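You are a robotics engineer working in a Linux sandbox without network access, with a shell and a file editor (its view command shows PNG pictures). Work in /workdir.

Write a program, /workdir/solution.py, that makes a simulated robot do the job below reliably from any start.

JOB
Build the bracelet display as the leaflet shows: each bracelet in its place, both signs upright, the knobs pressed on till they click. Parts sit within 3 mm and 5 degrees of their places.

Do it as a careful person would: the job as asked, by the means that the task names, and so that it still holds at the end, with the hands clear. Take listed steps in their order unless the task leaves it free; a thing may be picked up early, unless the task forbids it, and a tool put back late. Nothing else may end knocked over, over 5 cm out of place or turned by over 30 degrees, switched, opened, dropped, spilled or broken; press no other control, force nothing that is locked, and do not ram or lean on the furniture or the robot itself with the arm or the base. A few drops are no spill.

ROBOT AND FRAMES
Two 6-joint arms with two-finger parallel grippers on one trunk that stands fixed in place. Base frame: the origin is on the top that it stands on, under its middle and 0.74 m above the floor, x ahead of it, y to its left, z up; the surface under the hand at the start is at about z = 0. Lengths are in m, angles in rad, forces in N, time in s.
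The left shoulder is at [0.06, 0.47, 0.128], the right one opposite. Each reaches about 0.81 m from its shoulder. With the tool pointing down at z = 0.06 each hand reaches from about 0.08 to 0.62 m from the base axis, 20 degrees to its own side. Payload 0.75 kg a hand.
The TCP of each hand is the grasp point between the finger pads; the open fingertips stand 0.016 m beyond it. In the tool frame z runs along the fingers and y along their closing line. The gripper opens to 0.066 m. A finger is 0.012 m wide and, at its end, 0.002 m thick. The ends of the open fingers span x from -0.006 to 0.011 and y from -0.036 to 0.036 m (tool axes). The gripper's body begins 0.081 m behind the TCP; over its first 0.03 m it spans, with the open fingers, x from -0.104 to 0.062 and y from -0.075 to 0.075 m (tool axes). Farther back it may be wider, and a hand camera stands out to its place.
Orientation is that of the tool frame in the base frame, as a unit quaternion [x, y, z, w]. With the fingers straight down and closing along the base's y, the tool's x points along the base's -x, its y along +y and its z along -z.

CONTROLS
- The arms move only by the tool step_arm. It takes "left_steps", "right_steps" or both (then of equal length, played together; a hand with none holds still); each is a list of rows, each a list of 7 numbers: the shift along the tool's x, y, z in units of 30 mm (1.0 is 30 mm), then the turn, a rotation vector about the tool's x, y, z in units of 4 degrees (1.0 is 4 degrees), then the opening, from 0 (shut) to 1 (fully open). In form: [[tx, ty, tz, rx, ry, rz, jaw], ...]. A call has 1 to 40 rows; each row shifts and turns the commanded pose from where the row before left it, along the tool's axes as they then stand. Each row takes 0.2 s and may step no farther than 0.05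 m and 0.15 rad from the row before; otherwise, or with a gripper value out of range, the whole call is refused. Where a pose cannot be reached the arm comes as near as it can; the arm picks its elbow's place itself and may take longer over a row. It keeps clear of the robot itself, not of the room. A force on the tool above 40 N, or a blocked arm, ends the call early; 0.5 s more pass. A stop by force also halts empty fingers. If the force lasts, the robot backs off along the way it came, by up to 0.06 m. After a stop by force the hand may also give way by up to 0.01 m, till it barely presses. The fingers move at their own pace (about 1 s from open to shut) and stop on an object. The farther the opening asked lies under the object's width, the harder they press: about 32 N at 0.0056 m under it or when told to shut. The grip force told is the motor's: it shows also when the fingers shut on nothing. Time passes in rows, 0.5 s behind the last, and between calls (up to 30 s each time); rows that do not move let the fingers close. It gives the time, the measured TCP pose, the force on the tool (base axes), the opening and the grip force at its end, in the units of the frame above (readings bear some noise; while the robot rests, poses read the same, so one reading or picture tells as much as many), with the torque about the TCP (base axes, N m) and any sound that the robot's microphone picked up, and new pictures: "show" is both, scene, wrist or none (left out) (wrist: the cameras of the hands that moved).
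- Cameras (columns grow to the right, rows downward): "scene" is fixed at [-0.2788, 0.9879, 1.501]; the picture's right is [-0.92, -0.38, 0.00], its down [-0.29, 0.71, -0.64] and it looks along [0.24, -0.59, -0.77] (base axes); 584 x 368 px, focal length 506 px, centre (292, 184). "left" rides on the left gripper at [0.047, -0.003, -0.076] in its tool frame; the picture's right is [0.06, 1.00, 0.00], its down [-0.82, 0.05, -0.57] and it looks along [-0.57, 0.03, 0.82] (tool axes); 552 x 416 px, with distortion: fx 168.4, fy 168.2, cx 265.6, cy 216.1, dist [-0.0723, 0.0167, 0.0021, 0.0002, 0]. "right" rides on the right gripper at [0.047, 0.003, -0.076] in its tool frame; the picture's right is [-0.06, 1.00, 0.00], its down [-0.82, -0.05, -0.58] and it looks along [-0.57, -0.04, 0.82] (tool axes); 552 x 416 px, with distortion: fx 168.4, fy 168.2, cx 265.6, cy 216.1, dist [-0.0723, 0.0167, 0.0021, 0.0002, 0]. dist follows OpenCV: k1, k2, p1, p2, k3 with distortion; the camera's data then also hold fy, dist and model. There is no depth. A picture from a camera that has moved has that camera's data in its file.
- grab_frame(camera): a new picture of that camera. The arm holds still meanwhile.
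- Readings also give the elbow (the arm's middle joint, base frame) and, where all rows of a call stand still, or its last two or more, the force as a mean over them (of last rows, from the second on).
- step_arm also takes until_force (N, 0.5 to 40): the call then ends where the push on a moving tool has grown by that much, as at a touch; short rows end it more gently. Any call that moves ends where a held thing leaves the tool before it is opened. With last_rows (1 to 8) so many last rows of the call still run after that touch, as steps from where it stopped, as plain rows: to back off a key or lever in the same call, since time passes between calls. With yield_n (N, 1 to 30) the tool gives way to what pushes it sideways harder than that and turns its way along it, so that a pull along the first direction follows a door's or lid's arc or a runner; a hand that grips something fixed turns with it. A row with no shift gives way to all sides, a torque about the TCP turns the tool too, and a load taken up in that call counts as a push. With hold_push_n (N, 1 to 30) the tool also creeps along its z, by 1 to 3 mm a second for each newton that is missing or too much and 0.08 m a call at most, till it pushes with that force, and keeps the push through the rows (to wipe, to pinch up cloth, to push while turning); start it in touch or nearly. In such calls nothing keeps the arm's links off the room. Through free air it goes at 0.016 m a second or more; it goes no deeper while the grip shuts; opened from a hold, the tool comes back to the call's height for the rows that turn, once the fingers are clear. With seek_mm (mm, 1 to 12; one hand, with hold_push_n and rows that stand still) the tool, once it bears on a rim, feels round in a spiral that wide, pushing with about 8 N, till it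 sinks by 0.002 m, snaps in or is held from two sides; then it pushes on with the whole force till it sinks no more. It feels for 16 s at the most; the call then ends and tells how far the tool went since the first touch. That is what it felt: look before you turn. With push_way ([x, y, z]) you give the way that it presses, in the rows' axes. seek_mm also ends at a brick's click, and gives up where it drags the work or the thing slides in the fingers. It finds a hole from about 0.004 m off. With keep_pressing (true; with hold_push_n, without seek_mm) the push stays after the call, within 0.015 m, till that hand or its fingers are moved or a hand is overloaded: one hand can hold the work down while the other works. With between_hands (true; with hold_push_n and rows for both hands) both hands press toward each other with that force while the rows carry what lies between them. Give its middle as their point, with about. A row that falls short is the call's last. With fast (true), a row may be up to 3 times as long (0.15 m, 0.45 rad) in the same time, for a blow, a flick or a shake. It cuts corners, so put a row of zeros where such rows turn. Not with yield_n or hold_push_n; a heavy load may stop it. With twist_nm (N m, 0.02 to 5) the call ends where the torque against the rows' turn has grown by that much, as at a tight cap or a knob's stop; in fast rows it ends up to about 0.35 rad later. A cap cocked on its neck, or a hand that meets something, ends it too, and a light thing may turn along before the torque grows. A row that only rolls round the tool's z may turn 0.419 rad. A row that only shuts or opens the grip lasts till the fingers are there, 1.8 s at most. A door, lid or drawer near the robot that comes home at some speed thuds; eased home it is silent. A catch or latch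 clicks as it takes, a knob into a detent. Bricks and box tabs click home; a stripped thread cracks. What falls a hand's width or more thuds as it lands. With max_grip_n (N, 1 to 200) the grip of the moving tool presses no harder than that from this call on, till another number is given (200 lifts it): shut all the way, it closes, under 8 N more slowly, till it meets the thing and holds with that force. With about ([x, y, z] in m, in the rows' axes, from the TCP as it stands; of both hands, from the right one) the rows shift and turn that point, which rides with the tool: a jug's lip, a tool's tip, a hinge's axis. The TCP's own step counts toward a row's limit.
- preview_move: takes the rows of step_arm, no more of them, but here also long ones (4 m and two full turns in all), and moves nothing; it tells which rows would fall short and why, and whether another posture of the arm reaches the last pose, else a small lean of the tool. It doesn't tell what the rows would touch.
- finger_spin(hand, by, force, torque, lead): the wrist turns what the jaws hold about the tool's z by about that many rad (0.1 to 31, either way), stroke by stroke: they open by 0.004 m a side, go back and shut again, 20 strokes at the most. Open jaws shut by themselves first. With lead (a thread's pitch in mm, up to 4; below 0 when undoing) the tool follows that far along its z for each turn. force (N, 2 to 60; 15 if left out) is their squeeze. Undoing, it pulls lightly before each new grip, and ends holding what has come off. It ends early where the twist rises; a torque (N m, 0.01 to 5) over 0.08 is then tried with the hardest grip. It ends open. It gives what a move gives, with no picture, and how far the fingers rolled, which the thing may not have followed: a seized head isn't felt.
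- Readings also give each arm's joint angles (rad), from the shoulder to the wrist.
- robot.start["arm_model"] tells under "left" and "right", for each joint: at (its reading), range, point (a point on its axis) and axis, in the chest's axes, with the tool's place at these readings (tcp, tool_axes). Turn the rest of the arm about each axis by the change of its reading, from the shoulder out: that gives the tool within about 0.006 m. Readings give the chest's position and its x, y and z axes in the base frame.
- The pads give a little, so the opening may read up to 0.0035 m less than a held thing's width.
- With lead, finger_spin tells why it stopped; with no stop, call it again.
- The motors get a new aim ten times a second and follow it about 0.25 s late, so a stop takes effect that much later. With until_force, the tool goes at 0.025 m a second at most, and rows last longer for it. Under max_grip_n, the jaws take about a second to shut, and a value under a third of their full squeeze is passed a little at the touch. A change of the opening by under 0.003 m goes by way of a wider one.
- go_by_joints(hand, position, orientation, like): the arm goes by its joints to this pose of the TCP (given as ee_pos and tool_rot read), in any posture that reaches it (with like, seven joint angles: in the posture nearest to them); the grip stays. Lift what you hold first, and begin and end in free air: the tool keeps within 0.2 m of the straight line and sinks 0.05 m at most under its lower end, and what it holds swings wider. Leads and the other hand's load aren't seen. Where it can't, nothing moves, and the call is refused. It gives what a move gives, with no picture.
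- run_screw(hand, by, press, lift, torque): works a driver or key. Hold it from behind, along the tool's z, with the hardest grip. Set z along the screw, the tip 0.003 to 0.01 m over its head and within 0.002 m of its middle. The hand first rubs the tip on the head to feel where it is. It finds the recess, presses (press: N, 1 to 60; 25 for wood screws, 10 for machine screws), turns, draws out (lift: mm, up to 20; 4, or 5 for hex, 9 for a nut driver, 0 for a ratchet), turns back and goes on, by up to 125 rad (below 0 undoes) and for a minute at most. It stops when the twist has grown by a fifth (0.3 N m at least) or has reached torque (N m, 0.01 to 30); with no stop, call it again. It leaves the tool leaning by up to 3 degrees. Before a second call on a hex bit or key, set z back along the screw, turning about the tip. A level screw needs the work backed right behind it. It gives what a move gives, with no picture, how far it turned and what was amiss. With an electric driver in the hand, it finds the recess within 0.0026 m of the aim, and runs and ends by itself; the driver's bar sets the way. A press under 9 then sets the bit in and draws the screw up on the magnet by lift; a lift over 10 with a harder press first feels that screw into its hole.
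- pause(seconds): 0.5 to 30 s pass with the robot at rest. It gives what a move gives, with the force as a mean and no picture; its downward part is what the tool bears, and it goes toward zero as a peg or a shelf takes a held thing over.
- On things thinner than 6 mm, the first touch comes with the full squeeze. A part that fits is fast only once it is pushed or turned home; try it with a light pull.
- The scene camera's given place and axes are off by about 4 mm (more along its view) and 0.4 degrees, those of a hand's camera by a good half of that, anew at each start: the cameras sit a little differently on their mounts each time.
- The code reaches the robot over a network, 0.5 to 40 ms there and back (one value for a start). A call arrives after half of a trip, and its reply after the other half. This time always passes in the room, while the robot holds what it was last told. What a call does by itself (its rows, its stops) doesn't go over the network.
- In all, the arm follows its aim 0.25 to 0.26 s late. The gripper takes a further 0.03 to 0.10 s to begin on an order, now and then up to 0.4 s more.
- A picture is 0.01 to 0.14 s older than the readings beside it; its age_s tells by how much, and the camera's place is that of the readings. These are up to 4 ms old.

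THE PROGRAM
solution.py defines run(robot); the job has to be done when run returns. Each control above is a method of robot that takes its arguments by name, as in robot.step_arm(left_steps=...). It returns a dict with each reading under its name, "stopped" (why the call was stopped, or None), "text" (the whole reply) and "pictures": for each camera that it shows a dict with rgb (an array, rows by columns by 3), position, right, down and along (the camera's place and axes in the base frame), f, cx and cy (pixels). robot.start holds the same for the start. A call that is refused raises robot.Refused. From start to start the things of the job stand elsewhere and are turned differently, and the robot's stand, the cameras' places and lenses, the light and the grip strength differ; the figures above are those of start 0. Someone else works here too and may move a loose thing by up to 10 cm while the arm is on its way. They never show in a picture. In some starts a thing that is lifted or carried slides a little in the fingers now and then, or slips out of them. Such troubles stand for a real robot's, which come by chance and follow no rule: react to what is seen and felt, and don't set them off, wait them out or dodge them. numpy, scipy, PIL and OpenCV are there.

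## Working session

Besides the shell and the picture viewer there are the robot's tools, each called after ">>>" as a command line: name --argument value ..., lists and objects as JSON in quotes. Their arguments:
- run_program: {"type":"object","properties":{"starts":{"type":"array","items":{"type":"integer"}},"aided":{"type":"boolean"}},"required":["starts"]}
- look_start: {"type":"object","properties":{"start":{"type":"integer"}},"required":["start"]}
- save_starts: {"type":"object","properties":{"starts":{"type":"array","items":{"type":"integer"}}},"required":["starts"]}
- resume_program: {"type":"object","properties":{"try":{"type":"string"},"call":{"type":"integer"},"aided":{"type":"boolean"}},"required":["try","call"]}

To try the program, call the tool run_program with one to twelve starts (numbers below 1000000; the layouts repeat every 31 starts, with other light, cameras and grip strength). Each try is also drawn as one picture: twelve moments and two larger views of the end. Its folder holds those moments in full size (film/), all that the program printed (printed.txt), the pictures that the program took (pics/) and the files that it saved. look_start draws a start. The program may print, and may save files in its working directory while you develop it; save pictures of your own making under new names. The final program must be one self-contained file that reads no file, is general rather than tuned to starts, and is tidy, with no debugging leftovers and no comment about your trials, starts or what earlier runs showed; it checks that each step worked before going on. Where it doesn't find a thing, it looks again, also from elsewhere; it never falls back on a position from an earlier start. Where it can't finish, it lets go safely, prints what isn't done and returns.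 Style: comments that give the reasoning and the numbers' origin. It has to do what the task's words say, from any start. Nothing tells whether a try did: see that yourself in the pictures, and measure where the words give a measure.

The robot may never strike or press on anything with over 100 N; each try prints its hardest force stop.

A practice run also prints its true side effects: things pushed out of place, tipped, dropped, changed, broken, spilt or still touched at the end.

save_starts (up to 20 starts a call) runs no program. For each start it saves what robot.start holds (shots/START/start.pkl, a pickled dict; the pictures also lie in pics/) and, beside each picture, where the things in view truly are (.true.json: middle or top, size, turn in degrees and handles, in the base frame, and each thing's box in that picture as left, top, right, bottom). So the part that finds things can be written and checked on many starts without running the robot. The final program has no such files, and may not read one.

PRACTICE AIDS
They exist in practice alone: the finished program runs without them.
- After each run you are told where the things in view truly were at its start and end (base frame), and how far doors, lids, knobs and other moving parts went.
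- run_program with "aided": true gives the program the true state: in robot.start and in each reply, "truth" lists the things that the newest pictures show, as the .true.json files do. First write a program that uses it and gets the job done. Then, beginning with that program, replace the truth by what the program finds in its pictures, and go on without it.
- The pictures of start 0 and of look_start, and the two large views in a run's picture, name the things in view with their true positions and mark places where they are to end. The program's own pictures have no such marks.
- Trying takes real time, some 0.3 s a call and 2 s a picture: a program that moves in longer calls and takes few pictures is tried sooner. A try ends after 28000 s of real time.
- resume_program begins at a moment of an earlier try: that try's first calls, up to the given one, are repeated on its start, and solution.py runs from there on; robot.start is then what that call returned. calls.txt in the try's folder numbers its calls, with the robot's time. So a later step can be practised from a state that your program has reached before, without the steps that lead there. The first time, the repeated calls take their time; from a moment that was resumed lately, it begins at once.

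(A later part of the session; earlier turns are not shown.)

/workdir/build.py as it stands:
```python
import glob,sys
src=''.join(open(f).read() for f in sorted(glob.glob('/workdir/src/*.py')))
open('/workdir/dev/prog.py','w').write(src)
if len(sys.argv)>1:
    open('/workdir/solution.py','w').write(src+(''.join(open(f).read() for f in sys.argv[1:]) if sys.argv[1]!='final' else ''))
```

```bash
cd /workdir && for s in 203 204 207; do echo == $s; grep -B8 -A6 'held up' runs/042_start$s/out.txt | cut -c1-140; done; for d in runs/042_*; do echo "== $d"; awk '/^top /{f=1} /^brass/{f=0} f' $d/out.txt | grep -v base# | cut -c1-110 | tr '\n' ';'; echo; done
```

```text
== 203
 last#36 1.00 [0.9 -0.3 0.0][0.0 0.0 3.1]
 held#37  w9.0 [0.0 0.0 0.0][0.0 0.0 0.0]
 held#38 0.88  [0.1 0.0 0.0][0.0 1.5 0.0]
 held#39 0.72  [0.8 0.0 0.5][-0.0 3.0 -0.0]
 release [-0.1 -0.2 -0.9]
pink c222 r g0 y225 l12 $0.8 
 look#40 1.00 [2.1 3.2 0.0][0.0 0.0 6.3] T[1.2 -1.0 0.1]y-0
 last#41 1.00 [-0.2 0.5 0.0][0.0 0.0 2.5]
!! pink bracelet: the fingers are held up
pink c235 r g0 y15 l-12 $0.9 
 look#42 1.00 [-0.1 0.1 0.0][0.0 0.0 0.3] T[1.3 -1.1 0.1]y-0
 last#43 1.00 [-0.1 -0.6 0.0][0.0 0.0 -0.6]
 held#44  w60.8 [0.0 0.0 0.0][0.0 0.0 0.0]
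 held#45 0.86  [0.0 0.0 0.0][0.0 0.0 0.0]
 held#46 0.75  [0.1 0.0 0.0][0.0 1.5 0.0] T[2.0 -0.5 -0.7]y-0
== 204
 held#58  w61.1 [0.0 0.0 0.0][0.0 0.0 0.0]
 held#59 0.93  [0.0 0.0 0.0][0.0 0.0 0.0]
 held#60 0.87  [1.2 0.0 2.0][0.0 1.5 0.0]
 settle [0.4 -0.8 1.9]
 release [1.3 -4.5 11.6]
yellow c320 r g0 y165 l0 $0.6 
 look#61 1.00 [1.5 -3.0 0.0][0.0 0.0 -0.2] T[-0.3 -1.6 6.6]y-0t13
 last#62 1.00 [-4.0 1.2 0.0][0.0 0.0 1.9]
!! yellow bracelet: the fingers are held up
yellow c335 r g0 y195 l0 $0.6 
 look#63 1.00 [-0.0 0.0 0.0][0.0 0.0 -0.0] T[-0.3 -1.6 6.6]y-0t13
 last#64 1.00 [-4.9 -0.4 0.0][0.0 0.0 2.1]
 held#65  w62.5 [0.0 0.0 0.0][0.0 0.0 0.0]
 held#66 0.87  [0.0 0.0 0.0][0.0 0.0 0.0]
 held#67 0.80  [-0.1 0.0 0.0][-0.0 -1.5 -0.0] T[3.4 0.1 6.1]y-4t13
== 207
 last#57 1.00 [0.8 -0.1 0.0][0.0 0.0 0.0]
 held#58  w60.6 [0.0 0.0 0.0][0.0 0.0 0.0]
 held#59 0.90  [0.0 0.0 0.0][0.0 0.0 0.0]
 held#60 0.75  [2.0 0.0 5.5][0.0 3.0 -0.0]
 release [-0.5 -0.1 0.7]
yellow c350 r g0 y195 l12 $0.7 
 look#61 1.00 [-0.2 -0.9 0.0][0.0 0.0 0.8] T[0.6 0.1 -0.8]y-0
 last#62 1.00 [0.4 -1.6 0.0][0.0 0.0 0.4]
!! yellow bracelet: the fingers are held up
yellow c366 r g0 y165 l12 $0.7 
 look#63 1.00 [0.1 -0.2 0.0][0.0 0.0 0.2] T[0.5 0.4 -0.8]y-1
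 last#64 1.00 [0.4 -1.2 0.0][0.0 0.0 -1.5]
 held#65  w60.7 [0.0 0.0 0.0][0.0 0.0 0.0]
 held#66 0.92  [0.0 0.0 0.0][0.0 0.0 0.0]
 held#67 0.77  [0.9 0.0 3.5][-0.0 -1.5 -0.0] T[0.6 0.2 -2.4]y-0t1
== runs/042_start163
top c416 r g0 y180 l0 $0.3 ; look#83 0.81 [0.6 2.8 -3.8][18.1 0.6 0.9] T[-0.4 -3.4 2.3]y-0t17;top c422 r g0 y180 l0 $0.3 ; look#84 0.82 [0.3 0.1 -0.5][-0.4 0.6 -0.1] T[-0.8 -3.6 2.8]y0t17; last#85 0.87 [0.1 -0.1 0.2][0.0 -0.0 0.1]; settle [1.0 1.9 1.7]; held#86 0.87 w11.6 [1.6 -0.2 -0.1][0.1 -0.1 -0.3]; held#87 0.91  [-0.0 -0.0 -0.4][0.2 0.2 0.1]; held#88 0.78  [-0.1 -0.1 -0.2][-0.0 0.3 -0.0] T[1.4 -1.6 -0.5]y0t1; feel 18 13 8 3; release [0.4 0.3 2.0]; look#91 0.79 [0.5 0.2 -0.0][-0.1 0.0 0.1] T[0.6 -1.0 0.6]y-0;CHECKPOINT 9 call 458 t 547.5 cpu 23;
== runs/042_start166
top c420 r g0 y180 l0 $0.1 ; look#78 0.84 [0.1 0.0 1.0][2.2 -0.5 0.1] T[0.4 -0.3 1.0]y0; last#79 0.74 [-0.1 -0.4 0.4][0.1 -0.0 -0.1]; settle [1.3 1.7 1.5]; held#80 0.73 w12.1 [1.4 -0.1 0.4][-0.1 1.3 -0.3]; held#81 0.81  [0.2 -0.0 0.5][-0.1 -0.0 0.0]; held#82 0.61  [-0.1 -0.0 0.2][-0.1 -0.1 0.0] T[1.1 3.3 0.2]y0t2; feel 19 13 10 10 o10 o10 o10 o10 o10 o10 o6; release [1.5 -1.8 5.9]; look#85 0.75 [0.2 0.6 0.7][0.1 -0.0 -0.1] T[0.8 -0.6 -0.2]y0;CHECKPOINT 9 call 469 t 519.2 cpu 19;
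== runs/042_start200
top c477 r g0 y180 l0 $0.1 ; look#81 0.87 [0.5 -0.3 0.0][0.1 -2.7 -0.2] T[1.0 0.0 1.1]y0; last#82 0.86 [0.0 0.4 0.6][-0.1 0.0 -0.0]; held#83 0.93 w11.8 [0.6 0.0 -0.2][-0.2 -0.3 0.5]; held#84 0.99  [-0.0 -0.0 -0.1][-0.1 -0.0 -0.0]; held#85 0.78  [-0.0 -0.0 -0.1][-0.2 0.1 0.0] T[1.0 0.9 -0.3]y0t1; feel 18 13 8 3; release [0.5 1.2 1.3]; look#88 0.79 [0.0 0.1 1.0][0.1 -0.1 0.1] T[0.0 0.9 -0.5]y-0;CHECKPOINT 9 call 513 t 570.5 cpu 23;
== runs/042_start201
top c532 r g0 y0 l0 $0.1 ; look#88 0.81 [0.8 -0.6 2.2][-0.2 1.0 -0.1] T[-0.0 -1.5 0.4]y0; last#89 0.87 [-0.3 -0.2 -1.5][-0.2 -0.0 0.1]; held#90 0.89 w11.8 [0.2 -0.1 -0.4][-0.0 0.1 0.0]; held#91 0.85  [-0.1 0.0 0.3][0.1 -0.2 -0.0]; held#92 0.82  [-0.1 0.0 -0.7][0.1 0.5 -0.0] T[0.7 -1.5 -0.6]y-0t1; feel 20 15 12 12 o11 o9 5; release [0.0 1.0 1.1]; look#95 0.71 [1.0 -0.6 0.4][1.4 -3.3 -0.0] T[-0.4 0.9 0.2]y-0;top c570 r g0 y0 l0 $0.2 ; look#97 0.76 [0.0 0.1 -0.3][-0.1 0.0 0.1] T[-0.4 0.8 0.5]y-0; settle [0.1 0.8 1.4]; held#99 0.69 w11.7 [0.4 -0.3 -0.1][0.2 -0.5 0.0] T[-0.3 0.7 -0.1]y-0t2; held#100 0.68  [0.4 0.8 -4.2][0.1 3.0 0.5] T[-1.1 1.1 -4.7]y1t2; held#101 0.72  [-0.2 -0.7 3.5][0.3 -2.6 -0.5] T[-0.5 -0.1 -0.7]y-1t4; feel 18 12 11 o7 7 o7 o7 o4; release [-0.5 -0.2 2.0]; look#104 0.71 [-0.2 -0.0 2.1][0.3 -0.1 -0.2] T[0.3 0.1 -1.6]y0;CHECKPOINT 9 call 623 t 669.2 cpu 22;
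== runs/042_start202
top c459 r g0 y180 l0 $0.3 ; look#84 0.87 [-0.5 -0.1 1.9][-7.7 -5.2 0.3] T[0.7 -0.8 -0.2]y0; last#85 0.92 [0.5 0.4 0.4][0.0 0.0 0.1]; held#86 0.88 w12.0 [0.9 -0.2 0.1][0.3 -0.0 -0.1]; held#87 0.97  [-0.0 -0.1 -0.1][0.2 0.0 0.0]; held#88 0.82  [0.0 -0.0 -0.0][-0.0 -0.0 0.0] T[0.7 -0.1 -0.8]y0; feel 17 13 7 1; release [-0.5 0.3 1.1]; look#91 0.79 [-0.4 -0.3 1.2][0.3 -0.1 -0.3] T[0.4 0.4 -0.7]y0;CHECKPOINT 9 call 496 t 587.9 cpu 24;
== runs/042_start203
top c415 r g0 y180 l0 $0.2 ; look#78 0.27 [-0.6 -2.7 -1.4][3.5 -9.3 -1.7] T[2.1 13.0 1.7]y8t14;!! top bar: it isn't where it was;!! find top bar [132.9 -93.9 9.6] T[1.3 -1.8 0.8]y0t14;top c429 r g0 y180 l0 $0.2 ; look#79 0.81 [-0.6 -0.3 -0.2][-2.8 -4.2 -0.3] T[2.6 -2.0 1.2]y0t14; last#80 0.79 [0.4 -0.4 0.6][0.1 -0.0 0.2]; settle [0.3 0.8 1.9]; held#81 0.75 w12.0 [0.8 -0.2 -0.7][0.2 0.0 -0.2]; held#82 0.94  [0.5 0.0 -0.5][-0.1 0.0 0.0]; held#83 0.67  [-0.1 -0.2 -0.5][0.1 0.2 0.2] T[1.8 -0.2 -1.4]y0t1; feel 17 13 8 2; release [-0.7 0.5 2.0]; look#86 0.78 [-0.3 0.3 0.3][0.1 -0.0 -0.3] T[0.3 -0.8 0.2]y0;CHECKPOINT 9 call 465 t 548.3 cpu 22;
== runs/042_start204
top c499 r g0 y180 l0 $0.2 ; look#99 0.93 [0.5 -0.4 0.9][0.3 0.4 -0.0] T[-0.2 0.3 0.3]y0; last#100 0.91 [-0.2 0.3 0.2][-0.1 -0.0 0.0]; held#101 0.93 w12.2 [0.4 -0.1 -0.1][0.0 -0.4 -0.2]; held#102 0.98  [0.1 -0.0 0.1][-0.0 -0.1 0.0]; held#103 0.76  [-0.2 -0.0 -0.1][0.1 0.3 0.0] T[1.1 0.3 -1.8]y0t1; feel 19 14 9 4; release [0.0 0.8 1.8]; look#106 0.75 [-0.3 1.1 1.2][0.2 -0.0 -0.4] T[0.3 -0.1 -0.7]y0;CHECKPOINT 9 call 533 t 623.6 cpu 23;
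== runs/042_start205
top c507 r g0 y180 l0 $0.5 ; look#88 0.91 [1.2 0.6 -3.0][0.3 -2.1 -0.0] T[0.6 1.2 1.5]y-1; last#89 0.89 [0.4 -0.1 0.1][-0.0 -0.0 -0.1]; held#90 0.92 w11.8 [-1.7 0.0 -0.6][0.0 -0.1 0.4]; held#91 0.99  [0.1 -0.0 -0.2][-0.1 0.0 0.0]; held#92 0.78  [-0.2 -0.0 -0.3][-0.0 0.3 -0.0] T[1.7 -0.6 -2.8]y-0; feel 16 13 9 4; release [-0.5 -0.1 2.2]; look#95 0.79 [-0.3 0.1 0.6][0.0 -0.0 -0.2] T[0.4 -0.0 -0.1]y0;CHECKPOINT 9 call 548 t 606.1 cpu 20;
== runs/042_start206
top c413 r g0 y180 l-12 $0.9 ; look#85 0.96 [0.7 -0.4 0.4][-0.6 -0.7 -0.2] T[-0.2 -0.8 0.2]y0; last#86 0.94 [-0.2 -0.2 0.0][0.1 -0.0 0.0]; settle [1.0 1.5 2.4]; held#87 0.91 w11.8 [2.1 -0.0 0.3][-0.3 0.3 -0.1]; held#88 0.94  [0.1 0.0 -0.0][-0.1 0.0 -0.1]; held#89 0.83  [-0.0 -0.0 0.1][0.1 0.0 -0.0] T[0.4 -0.4 0.1]y0; feel 19 13 8 1; release [0.0 -0.1 0.1]; look#92 0.78 [-0.0 -0.4 0.5][0.2 -0.0 -0.4] T[0.1 0.2 -0.0]y0;CHECKPOINT 9 call 451 t 539.9 cpu 20;
== runs/042_start207
top c491 r g0 y0 l0 $0.5 ; look#90 0.95 [-0.3 -0.0 -0.4][-0.8 0.9 -0.2] T[0.3 0.8 2.1]y-0; last#91 0.92 [-0.0 -0.6 0.3][0.1 -0.0 -0.0]; held#92 0.94 w12.0 [1.6 -0.3 -0.2][0.2 -0.2 0.2]; held#93 0.98  [0.0 -0.0 -0.1][0.3 -0.1 -0.1]; held#94 0.78  [-0.1 -0.0 -0.2][0.1 0.2 -0.2] T[1.5 0.1 -1.2]y-0t1; feel 17 13 10 4; release [-0.3 0.6 1.2]; look#97 0.79 [-0.6 0.2 0.7][0.3 -0.1 0.1] T[0.6 0.1 -0.2]y-0;CHECKPOINT 9 call 527 t 592.1 cpu 21;
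```

```bash
cd /workdir && cat src/30_arm.py; sed -n 150,200p dev/main.py
```

```text
# ------------------------------------------------------------------ an arm

class Interrupted(Exception):
    """A step can't go on as it was planned."""


class Arm:
    """Kinematics and motion. Joint angles are as the motors read them; poses are the true ones."""

    JOINTS = [0, 1, 3, 4, 5, 6]      # the third of the seven listed joints does not move
    COUNT = 0.0015                   # rad: one step of an encoder
    GIVE = np.array([4, 3.5, 3.5, 14, 14, 14]) / 1000      # rad per N m, from how far the joints sag under the arm's weight

    def __init__(self, robot, side):
        self.robot, self.side = robot, side
        start = robot.start
        model = start["arm_model"][side]
        points = np.array(model["point"])
        self.shoulder = points[1] + start["chest position"]
        upper = points[3] - points[1]
        self.upper, self.fore = np.linalg.norm(upper), np.linalg.norm(points[5] - points[3])
        self.hand = np.linalg.norm(model["tcp"] - points[5])
        self.sign = np.where([1, 0, 0, 1, 0, 1], np.sign(model["axis"][0][2]), 1.0)      # the left arm is mirrored
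        waist = self.sign[0] * model["at"][0]
        self.crook = np.arctan2(upper[:2] @ [np.cos(waist), np.sin(waist)], upper[2]) - model["at"][1]
        self.limits = np.array(model["range"])[self.JOINTS]
        self.offsets = np.zeros(6)      # true angles less read ones; calibration finds them
        self.heard = []
        self.take(start)
        # The task's figures for the camera's mount; calibration refines it.
        self.given_mount = shift(47 * MM, 2.9 * MM * self.sign[0], -75.4 * MM)
        self.given_mount[:3, :3] = Rotation.from_matrix(np.array(
            [[-0.06, -0.817, -0.5736], [0.9982, -0.049, -0.0348], [0, -0.5746, 0.8184]])
            * np.outer([1, self.sign[0], 1], [self.sign[0], 1, 1])).as_matrix()
        self.mount = self.given_mount
        self.aim = self.command = self.joints
        self.command_known = False
        self.way = np.ones(6)           # which way each joint was last driven; 0: it is to stay where it is
        self.learnt = np.zeros((2, 6))  # what the lag has beyond the usual, for each way
        self.jaw, self.parked = 1.0, False
        self.part = self.held = None    # what is in the fingers, and its pose in the tool's axes

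    def take(self, reply):
        self.reply = reply
        joints = np.array(reply[self.side + "_joint angles"])[self.JOINTS]
        # The tool's pose is told more finely than the angles (0.1 mm against 1.5 mrad), so it is used to refine them.
        pose = shift(*reply[self.side + "_ee_pos"])
        pose[:3, :3] = Rotation.from_quat(reply[self.side + "_tool_rot"]).as_matrix()
        gaps = difference(self.forward(joints + 1e-6 * np.eye(7, 6, -1)), pose) / np.repeat([0.1 * MM, 0.7e-3], 3)
        slopes = (gaps[1:] - gaps[0]) / 1e-6
        self.joints = joints - np.linalg.solve(slopes @ slopes.T + np.eye(6) / 1.5e-3 ** 2, slopes @ gaps[0])
        self.opening = reply[self.side + "_grip_width"]
        self.heard += [reply["heard"]] if "heard" in reply else []

    def forward(self, angles):
        q = np.moveaxis(angles * self.sign, -1, 0)
        return (shift(*self.shoulder) @ turn(2, q[0]) @ turn(1, q[1] + self.crook) @ shift(z=self.upper)
                @ turn(1, q[2] - self.crook) @ shift(z=self.fore)
                @ turn(2, q[3]) @ turn(1, q[4]) @ turn(2, q[5]) @ shift(z=self.hand))

    def tool(self, joints=None):
        return self.forward((self.joints if joints is None else joints) + self.offsets)

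    def balls(self, joints, opening, load=None):
        """Balls round the hand with its load (given in tool axes), and round the forearm and the upper arm."""
        finger = FINGER_BALLS + [0, opening / 2, 0, 0]
        tool = self.tool(joints)
        hand = moved(tool, np.vstack([finger, finger * [1, -1, 1, 1], PALM_BALLS] + ([] if load is None else [load])))
        upper_arm = shift(*self.shoulder) @ turn(2, self.sign[0] * joints[..., 0]) @ turn(1, joints[..., 1] + self.crook)
        elbow, wrist = apply(upper_arm, self.upper * UP), apply(tool, -self.hand * UP)
        links = [np.insert(a + share * (b - a), 3, 0.04, -1)      # in the pictures the links are under 8 cm thick
                 for a, b in ((wrist, elbow), (elbow, self.shoulder)) for share in (0.2, 0.4, 0.6, 0.8, 1)]
        return hand, np.stack(links[:5], -2), np.stack(links[5:], -2)

    def solve(self, pose):
        """Joints (elbow up) for the pose(s), and the room left to the nearest limit in rad; below 0: out of reach."""
        wrist = pose[..., :3, 3] - self.hand * pose[..., :3, 2] - self.shoulder
        waist, radius = np.arctan2(wrist[..., 1], wrist[..., 0]), np.hypot(wrist[..., 0], wrist[..., 1])
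        cosine = ((wrist ** 2).sum(-1) - self.upper ** 2 - self.fore ** 2) / (2 * self.upper * self.fore)
        bend = np.arccos(np.clip(cosine, -1, 1))
        rise = np.arctan2(radius, wrist[..., 2]) - np.arctan2(self.fore * np.sin(bend), self.upper + self.fore * np.cos(bend))
        rest = turn(1, -rise - bend) @ turn(2, -waist) @ pose
        joints = self.sign * np.stack([waist, rise - self.crook, bend + self.crook, np.arctan2(rest[..., 1, 2], rest[..., 0, 2]),
                                       np.arccos(np.clip(rest[..., 2, 2], -1, 1)), np.arctan2(rest[..., 2, 1], -rest[..., 2, 0])], -1)
        joints = joints - self.offsets
        room = np.minimum(joints - self.limits[:, 0], self.limits[:, 1] - joints).min(-1) - 0.06      # 0.06: the largest lag
        # A nearly straight elbow or wrist turns small moves into wide swings.
        room = np.minimum(room, np.minimum((np.where(cosine < 1, bend, 1 - cosine) - 0.4) / 3, joints[..., 4] - 0.3))
        return joints, np.minimum(room, 1.9 - np.abs(joints[..., 3]))

    def raised(self, joints, height, inwards=0.0):
        """The posture with the tool that much higher; drawn in towards the shoulder as far as is asked, or needed."""
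        tool = self.tool(joints)
        for back in np.arange(inwards, 0.2, 0.02):
            found, room = self.solve(shift(*(height * UP - back * unit(tool[:3, 3] - self.shoulder) * [1, 1, 0])) @ tool)
            if room > -0.05 and np.abs(found - joints).max() < 1.5:
                return found
        return joints

    def lag(self, joints, way):
        """How far a command has to lead the joints that are driven this way: sag and friction, as measured in free air."""
        radius = self.upper * np.sin(joints[1] + self.crook) + self.fore * np.sin(joints[1] + joints[2])
        sag = np.array([0, -49 * radius, -5, 0, 0, 0])
        friction = np.array([3, 11 + 17 * radius, 9, 3, 3, 3.5])
        return (sag + way * friction) / 1000 + (self.learnt * [1 + way, 1 - way]).sum(0) / 2

    def rows_to(self, command):
        """The rows that take the commanded pose to these joint angles."""
        for count in itertools.count(int(np.abs(command - self.command).sum() / 0.3) + 1):
            poses = self.forward(np.linspace(self.command, command, count + 1))
            steps = inverse(poses[:-1]) @ poses[1:]
            shifts, turns = steps[:, :3, 3], Rotation.from_matrix(steps[:, :3, :3]).as_rotvec()
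            if np.linalg.norm(shifts, axis=1).max() < 0.045 and np.linalg.norm(turns, axis=1).max() < 0.14:      # a row's limits
                break
        rows = np.c_[shifts / 0.03, turns / (4 * DEG), np.full(count, self.jaw)].tolist()
        self.command = command
        return rows

    def send(self, rows, **options):
        for first in range(0, len(rows), 40):
            try:
                self.take(self.robot.step_arm(**{self.side + "_steps": rows[first:first + 40]}, **options))
                trouble = self.reply["stopped"] or ("short" in self.reply["text"] and "a pose was not reached")
            except self.robot.Refused as refusal:
                trouble = str(refusal)
            if trouble:
                self.lose_command()
                raise Interrupted(trouble)

    def lose_command(self):
        """The robot has moved the commanded pose by itself: guess it, until anchor() sets it anew."""
        self.command = self.joints + (self.lag(self.joints, self.way) + self.lag(self.joints, -self.way)) / 2
        self.command_known = False

    def anchor(self):
        """Rows are relative; go_by_joints is absolute, so it makes the commanded pose known. Free air only."""
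        if not self.command_known:
            pose = self.forward(self.command)
            with contextlib.suppress(self.robot.Refused):      # then the guess has to do until the next time
                self.take(self.robot.go_by_joints(hand=self.side, position=pose[:3, 3].tolist(),
                                                  orientation=Rotation.from_matrix(pose[:3, :3]).as_quat().tolist(),
                                                  like=np.insert(self.command, 2, 0).tolist()))
                self.command_known = not self.reply["stopped"]

    def follow(self, path, still=0, **options):
        """Drive through these joint angles, each joint led by its lag."""
        rows, last, self.aim = [], self.joints, path[-1]
        for joints in path:
            moving = np.abs(joints - last) > self.COUNT
            self.way = np.where(moving, np.sign(joints - last), self.way)
            last = np.where(moving, joints, last)
            rows += self.rows_to(joints + self.lag(joints, self.way))
        self.send(rows + [[0.0] * 6 + [self.jaw]] * still, **options)

    def line(self, pose, step=0.02, start=None):
        """Joints along the straight line to the pose."""
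        start = self.tool() if start is None else start
        way = difference(pose, start)
        count = int(max(np.linalg.norm(way[:3]) / step, np.linalg.norm(way[3:]) / 0.12)) + 1
        joints, room = self.solve(np.array([nudged(start, way * k / count) for k in range(1, count + 1)]))
        if room.min() < -0.05 or np.abs(np.diff(joints, axis=0)).max(initial=0) > 1:
            raise Interrupted("a pose is out of reach")
        return joints

    def rise(self, height):
        """Straight up, as far as the arm reaches."""
        for step in np.diff(np.linspace(0, height, int(height / 0.04) + 2)):
            self.follow(np.linspace(self.joints, self.raised(self.joints, step), 4)[1:])

    def settle(self, pose, point=TIP):
        """Come to rest with this point of the tool within 0.5 mm of its place, and 1.5 mm of its height; gives the error left.

        What is left in free air is lag that wasn't allowed for, and is learnt; not so if the tool stays too high: that is a touch.
        """
        before, held_up = self.learnt.copy(), 0
        for _ in range(12):
            self.learnt = np.clip(self.learnt + 0.5 * np.array([self.way > 0, self.way < 0]) * (self.aim - self.joints), -0.015, 0.015)
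            error = apply(self.tool(), point) - apply(pose, point)
            held_up = held_up + 1 if error[2] > 1.5 * MM else 0
            off = np.hypot(*error[:2]) if abs(error[2]) < 1.5 * MM else np.inf
            if held_up == 5:
                self.learnt = before
            if held_up == 5 or off < 0.5 * MM:
                break
            aim = self.solve(pose)[0]
            if off < 3 * MM:      # the large joints stick, and then jump by 2 mm: they are relieved, and the wrist does the rest
                levers = (apply(self.tool(self.joints + 1e-6 * np.eye(6)[3:5]), point) - apply(self.tool(), point))[:, :2] / 1e-6
                aim[:5] = self.joints[:5] - np.r_[0, 0, 0, np.linalg.solve(levers.T, error[:2])]
                self.way = self.way * (np.abs(aim - self.joints) > self.COUNT)
            self.follow([aim])
        return error

    def press(self, pose, force):
        """Press straight down from this pose. A command that just lay lower would push outwards too, as the joints give unequally."""
        joints = self.solve(pose)[0]
        levers = (self.tool(joints) - self.tool(joints + 1e-6 * np.eye(6)))[:, 2, 3] / 1e-6
        self.way = np.where(np.abs(levers) > 0.02, np.sign(levers), self.way)
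        self.send(self.rows_to(joints + self.lag(joints, self.way) + self.GIVE * levers * force))

    def grip(self, opening):
        """A row that only moves the fingers lasts till they are there."""
        self.jaw = float(np.clip(opening / FULL_OPENING, 0, 1))
        self.send([[0.0] * 6 + [self.jaw]])

    def look(self):
        return View(self.robot.grab_frame(camera=self.side)["pictures"][self.side], self)
    old(job, part); n = job.parts.index(part)
    for e in ERR.get(n, []) if part.mounted else []:
        say('!! ERR', e); part.mounted = False; move = plan(job.world, part, job.base.pose)
        try:
            job.clear_way(move.arm); move.arm.grip(move.grip.opening); job.take(part, move); _st['err'] = e; job.carry(part, move)
            part.times_fitted = 1; job.examine(part, move)
        except Interrupted as t: print(t); job.recover(move)
        if not part.mounted: job.__class__.mount.plain(job, part)
    if n > 10 and n not in SKIP: say('!! RESULT', verdict(_st['rb'].truth).split(' pric')[-1])
Job.mount.plain = _plain_mount
def checkpoint(job, rb, n):
    keep = job.robot; job.robot = None; so = job.__dict__.pop('share_out', 0)
    for a in job.arms: a.robot = None; a.reply = None
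    ev = job.calibration.evidence; job.calibration.evidence = []
    with open('ck%02d.pkl' % n, 'wb') as f:
        p = _pickle.Pickler(f); names = {id(v): k for k, v in globals().items() if isinstance(v, type) and v.__module__ == __name__}
        p.persistent_id = lambda o: names.get(id(o)); p.dump(job)
    job.robot = keep; job.calibration.evidence = ev
    for a in job.arms: a.robot = keep
    say('CHECKPOINT', n, 'call', rb.n + _st['n0'], 't', rb.t, 'cpu %.0f' % _time.process_time())
@_wrap(None, 'run')
def _(old, robot):
    rb = _st['rb'] = Logged(robot)
    try: old(rb)
    finally:
        _st['t'] = rb.t; r = rb.grab_frame(camera='scene'); say('END t', _st.get('t'), 'cpu %.0f' % _time.process_time())

        say('VERDICT', verdict(rb.truth))
def verdict(t):
    b = [x for x in t if x['name'] == 'display base']
    if not b: return 'no truth'
    B = flat(b[0]['centre'][0], b[0]['centre'][1], (b[0]['yaw'] + 90) * DEG); out = []
    for p in parts_in_order():
        G = B @ p.place; ts = [x for x in t if x['name'] == p.name]
        if not ts: out.append(p.name[:4] + '?'); continue
        x = min(ts, key=lambda x: np.linalg.norm(x['centre'][:2] - G[:2, 3]))
        c = np.array(x['centre']); yaw = x['yaw'] * DEG
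        if isinstance(p, Bracelet): c[:2] -= 0.003 * np.array([np.cos(yaw), np.sin(yaw)])
        dy = wrap((yaw - heading(G)) * len(p.turns)) / len(p.turns) / DEG * (len(p.turns) < 24)
        out.append('%s %.1f/%.0f/%.0f/%d' % (p.name[:4], np.linalg.norm(c[:2] - G[:2, 3]) * 1e3, (x['foot_top_z'][0] - G[2, 3]) * 1e3, dy, x['tilt']))
    return ' '.join(out)
```

```bash
cd /workdir && cp -r src src_v11 && python3 build.py final && cp solution.py tmp/solution_043.py && wc -l solution.py && awk 'length>136' solution.py | wc -l && head -40 solution.py && cat dev/judge.py
```

```text
2027 solution.py
0
"""Builds the bracelet display: two rolls, six bracelets, the top bar, two knobs and two signs, in the leaflet's order.

The hands' readings are degrees out, and the parts have only a millimetre or two of play. So:
1. Each arm is calibrated with its own camera, on the display's base. The same pictures show where the parts are.
2. For each part, arm and grasp are chosen by reach and room. If no arm can do it in one carry, it is set down on the way.
3. Before the grasp the part is measured from close by. In the fingers it is measured again, at last together with the base.
4. After it is let go it is measured against the base, and set right if need be; a knob has to be heard to click.
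After any trouble (a part was moved, has slipped or doesn't go in) the step begins again from how things lie then.

Lengths are in metres and angles in radians, except in tables of sizes and where MM or DEG stands beside them.
"""
import contextlib
import itertools

import cv2
import numpy as np
from scipy.optimize import least_squares
from scipy.spatial import cKDTree
from scipy.spatial.transform import Rotation

cv2.setNumThreads(1)
MM = 0.001
DEG = np.pi / 180
UP = np.array([0.0, 0.0, 1.0])


# ------------------------------------------------------------------ poses (4 x 4 matrices)

def unit(v):
    return v / np.maximum(np.linalg.norm(v, axis=-1, keepdims=True), 1e-12)


def wrap(angle):
    return (angle + np.pi) % (2 * np.pi) - np.pi


def turn(axis, angle):
    """Pose(s) turned about x, y or z (axis 0, 1, 2)."""
    angle = np.asarray(angle, float)
    pose = np.zeros(angle.shape + (4, 4))
"""stdin lines: start | base x y yaw | rollL x y rollR x y | 6 rings x y yaw | bar x y | header x y z yaw | price x y z yaw   (mm, deg)"""
import sys,numpy as np
for l in sys.stdin:
    if not l.strip(): continue
    f=[np.array(p.split(),float) for p in l.split('|')]; b=f[1]; a=np.radians(b[2]+90); R=np.array([[np.cos(a),-np.sin(a)],[np.sin(a),np.cos(a)]])
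    P=lambda x,y:b[:2]+R@[x,y]; w=lambda d,m=360:(d+m/2)%m-m/2
    rolls=f[2].reshape(2,2); pegs=[P(14,62),P(14,-62)]; near=[min(rolls,key=lambda r:np.linalg.norm(r-p)) for p in pegs]
    out=[]; bad=False
    for k,(r,kn) in enumerate(zip(f[3].reshape(6,3),(25,-25,0,0,-25,25))):
        c=r[:2]-3*np.array([np.cos(np.radians(r[2])),np.sin(np.radians(r[2]))]); e=np.linalg.norm(c-(pegs[k%2]+near[k%2])/2); d=w(r[2]-(b[2]+270+kn))
        out.append('%.1f/%d'%(e,d)); bad|=e>3 or abs(d)>5
    rest=[(np.linalg.norm(n-p),0) for n,p in zip(near,pegs)]+[(np.linalg.norm(f[4]-P(14,0)),0)]+[(np.linalg.norm(s[:3]-[*p,z]),w(s[3]-b[2],180)) for s,p,z in((f[5],P(14,0),135),(f[6],P(-44.5,0),42))]
    bad|=any(e>3 or abs(d)>5 for e,d in rest)
    print(int(f[0][0]),'FAIL' if bad else 'ok  ','rings',*out,'| rolls,bar,head,price',*['%.1f/%d'%x for x in rest])
```

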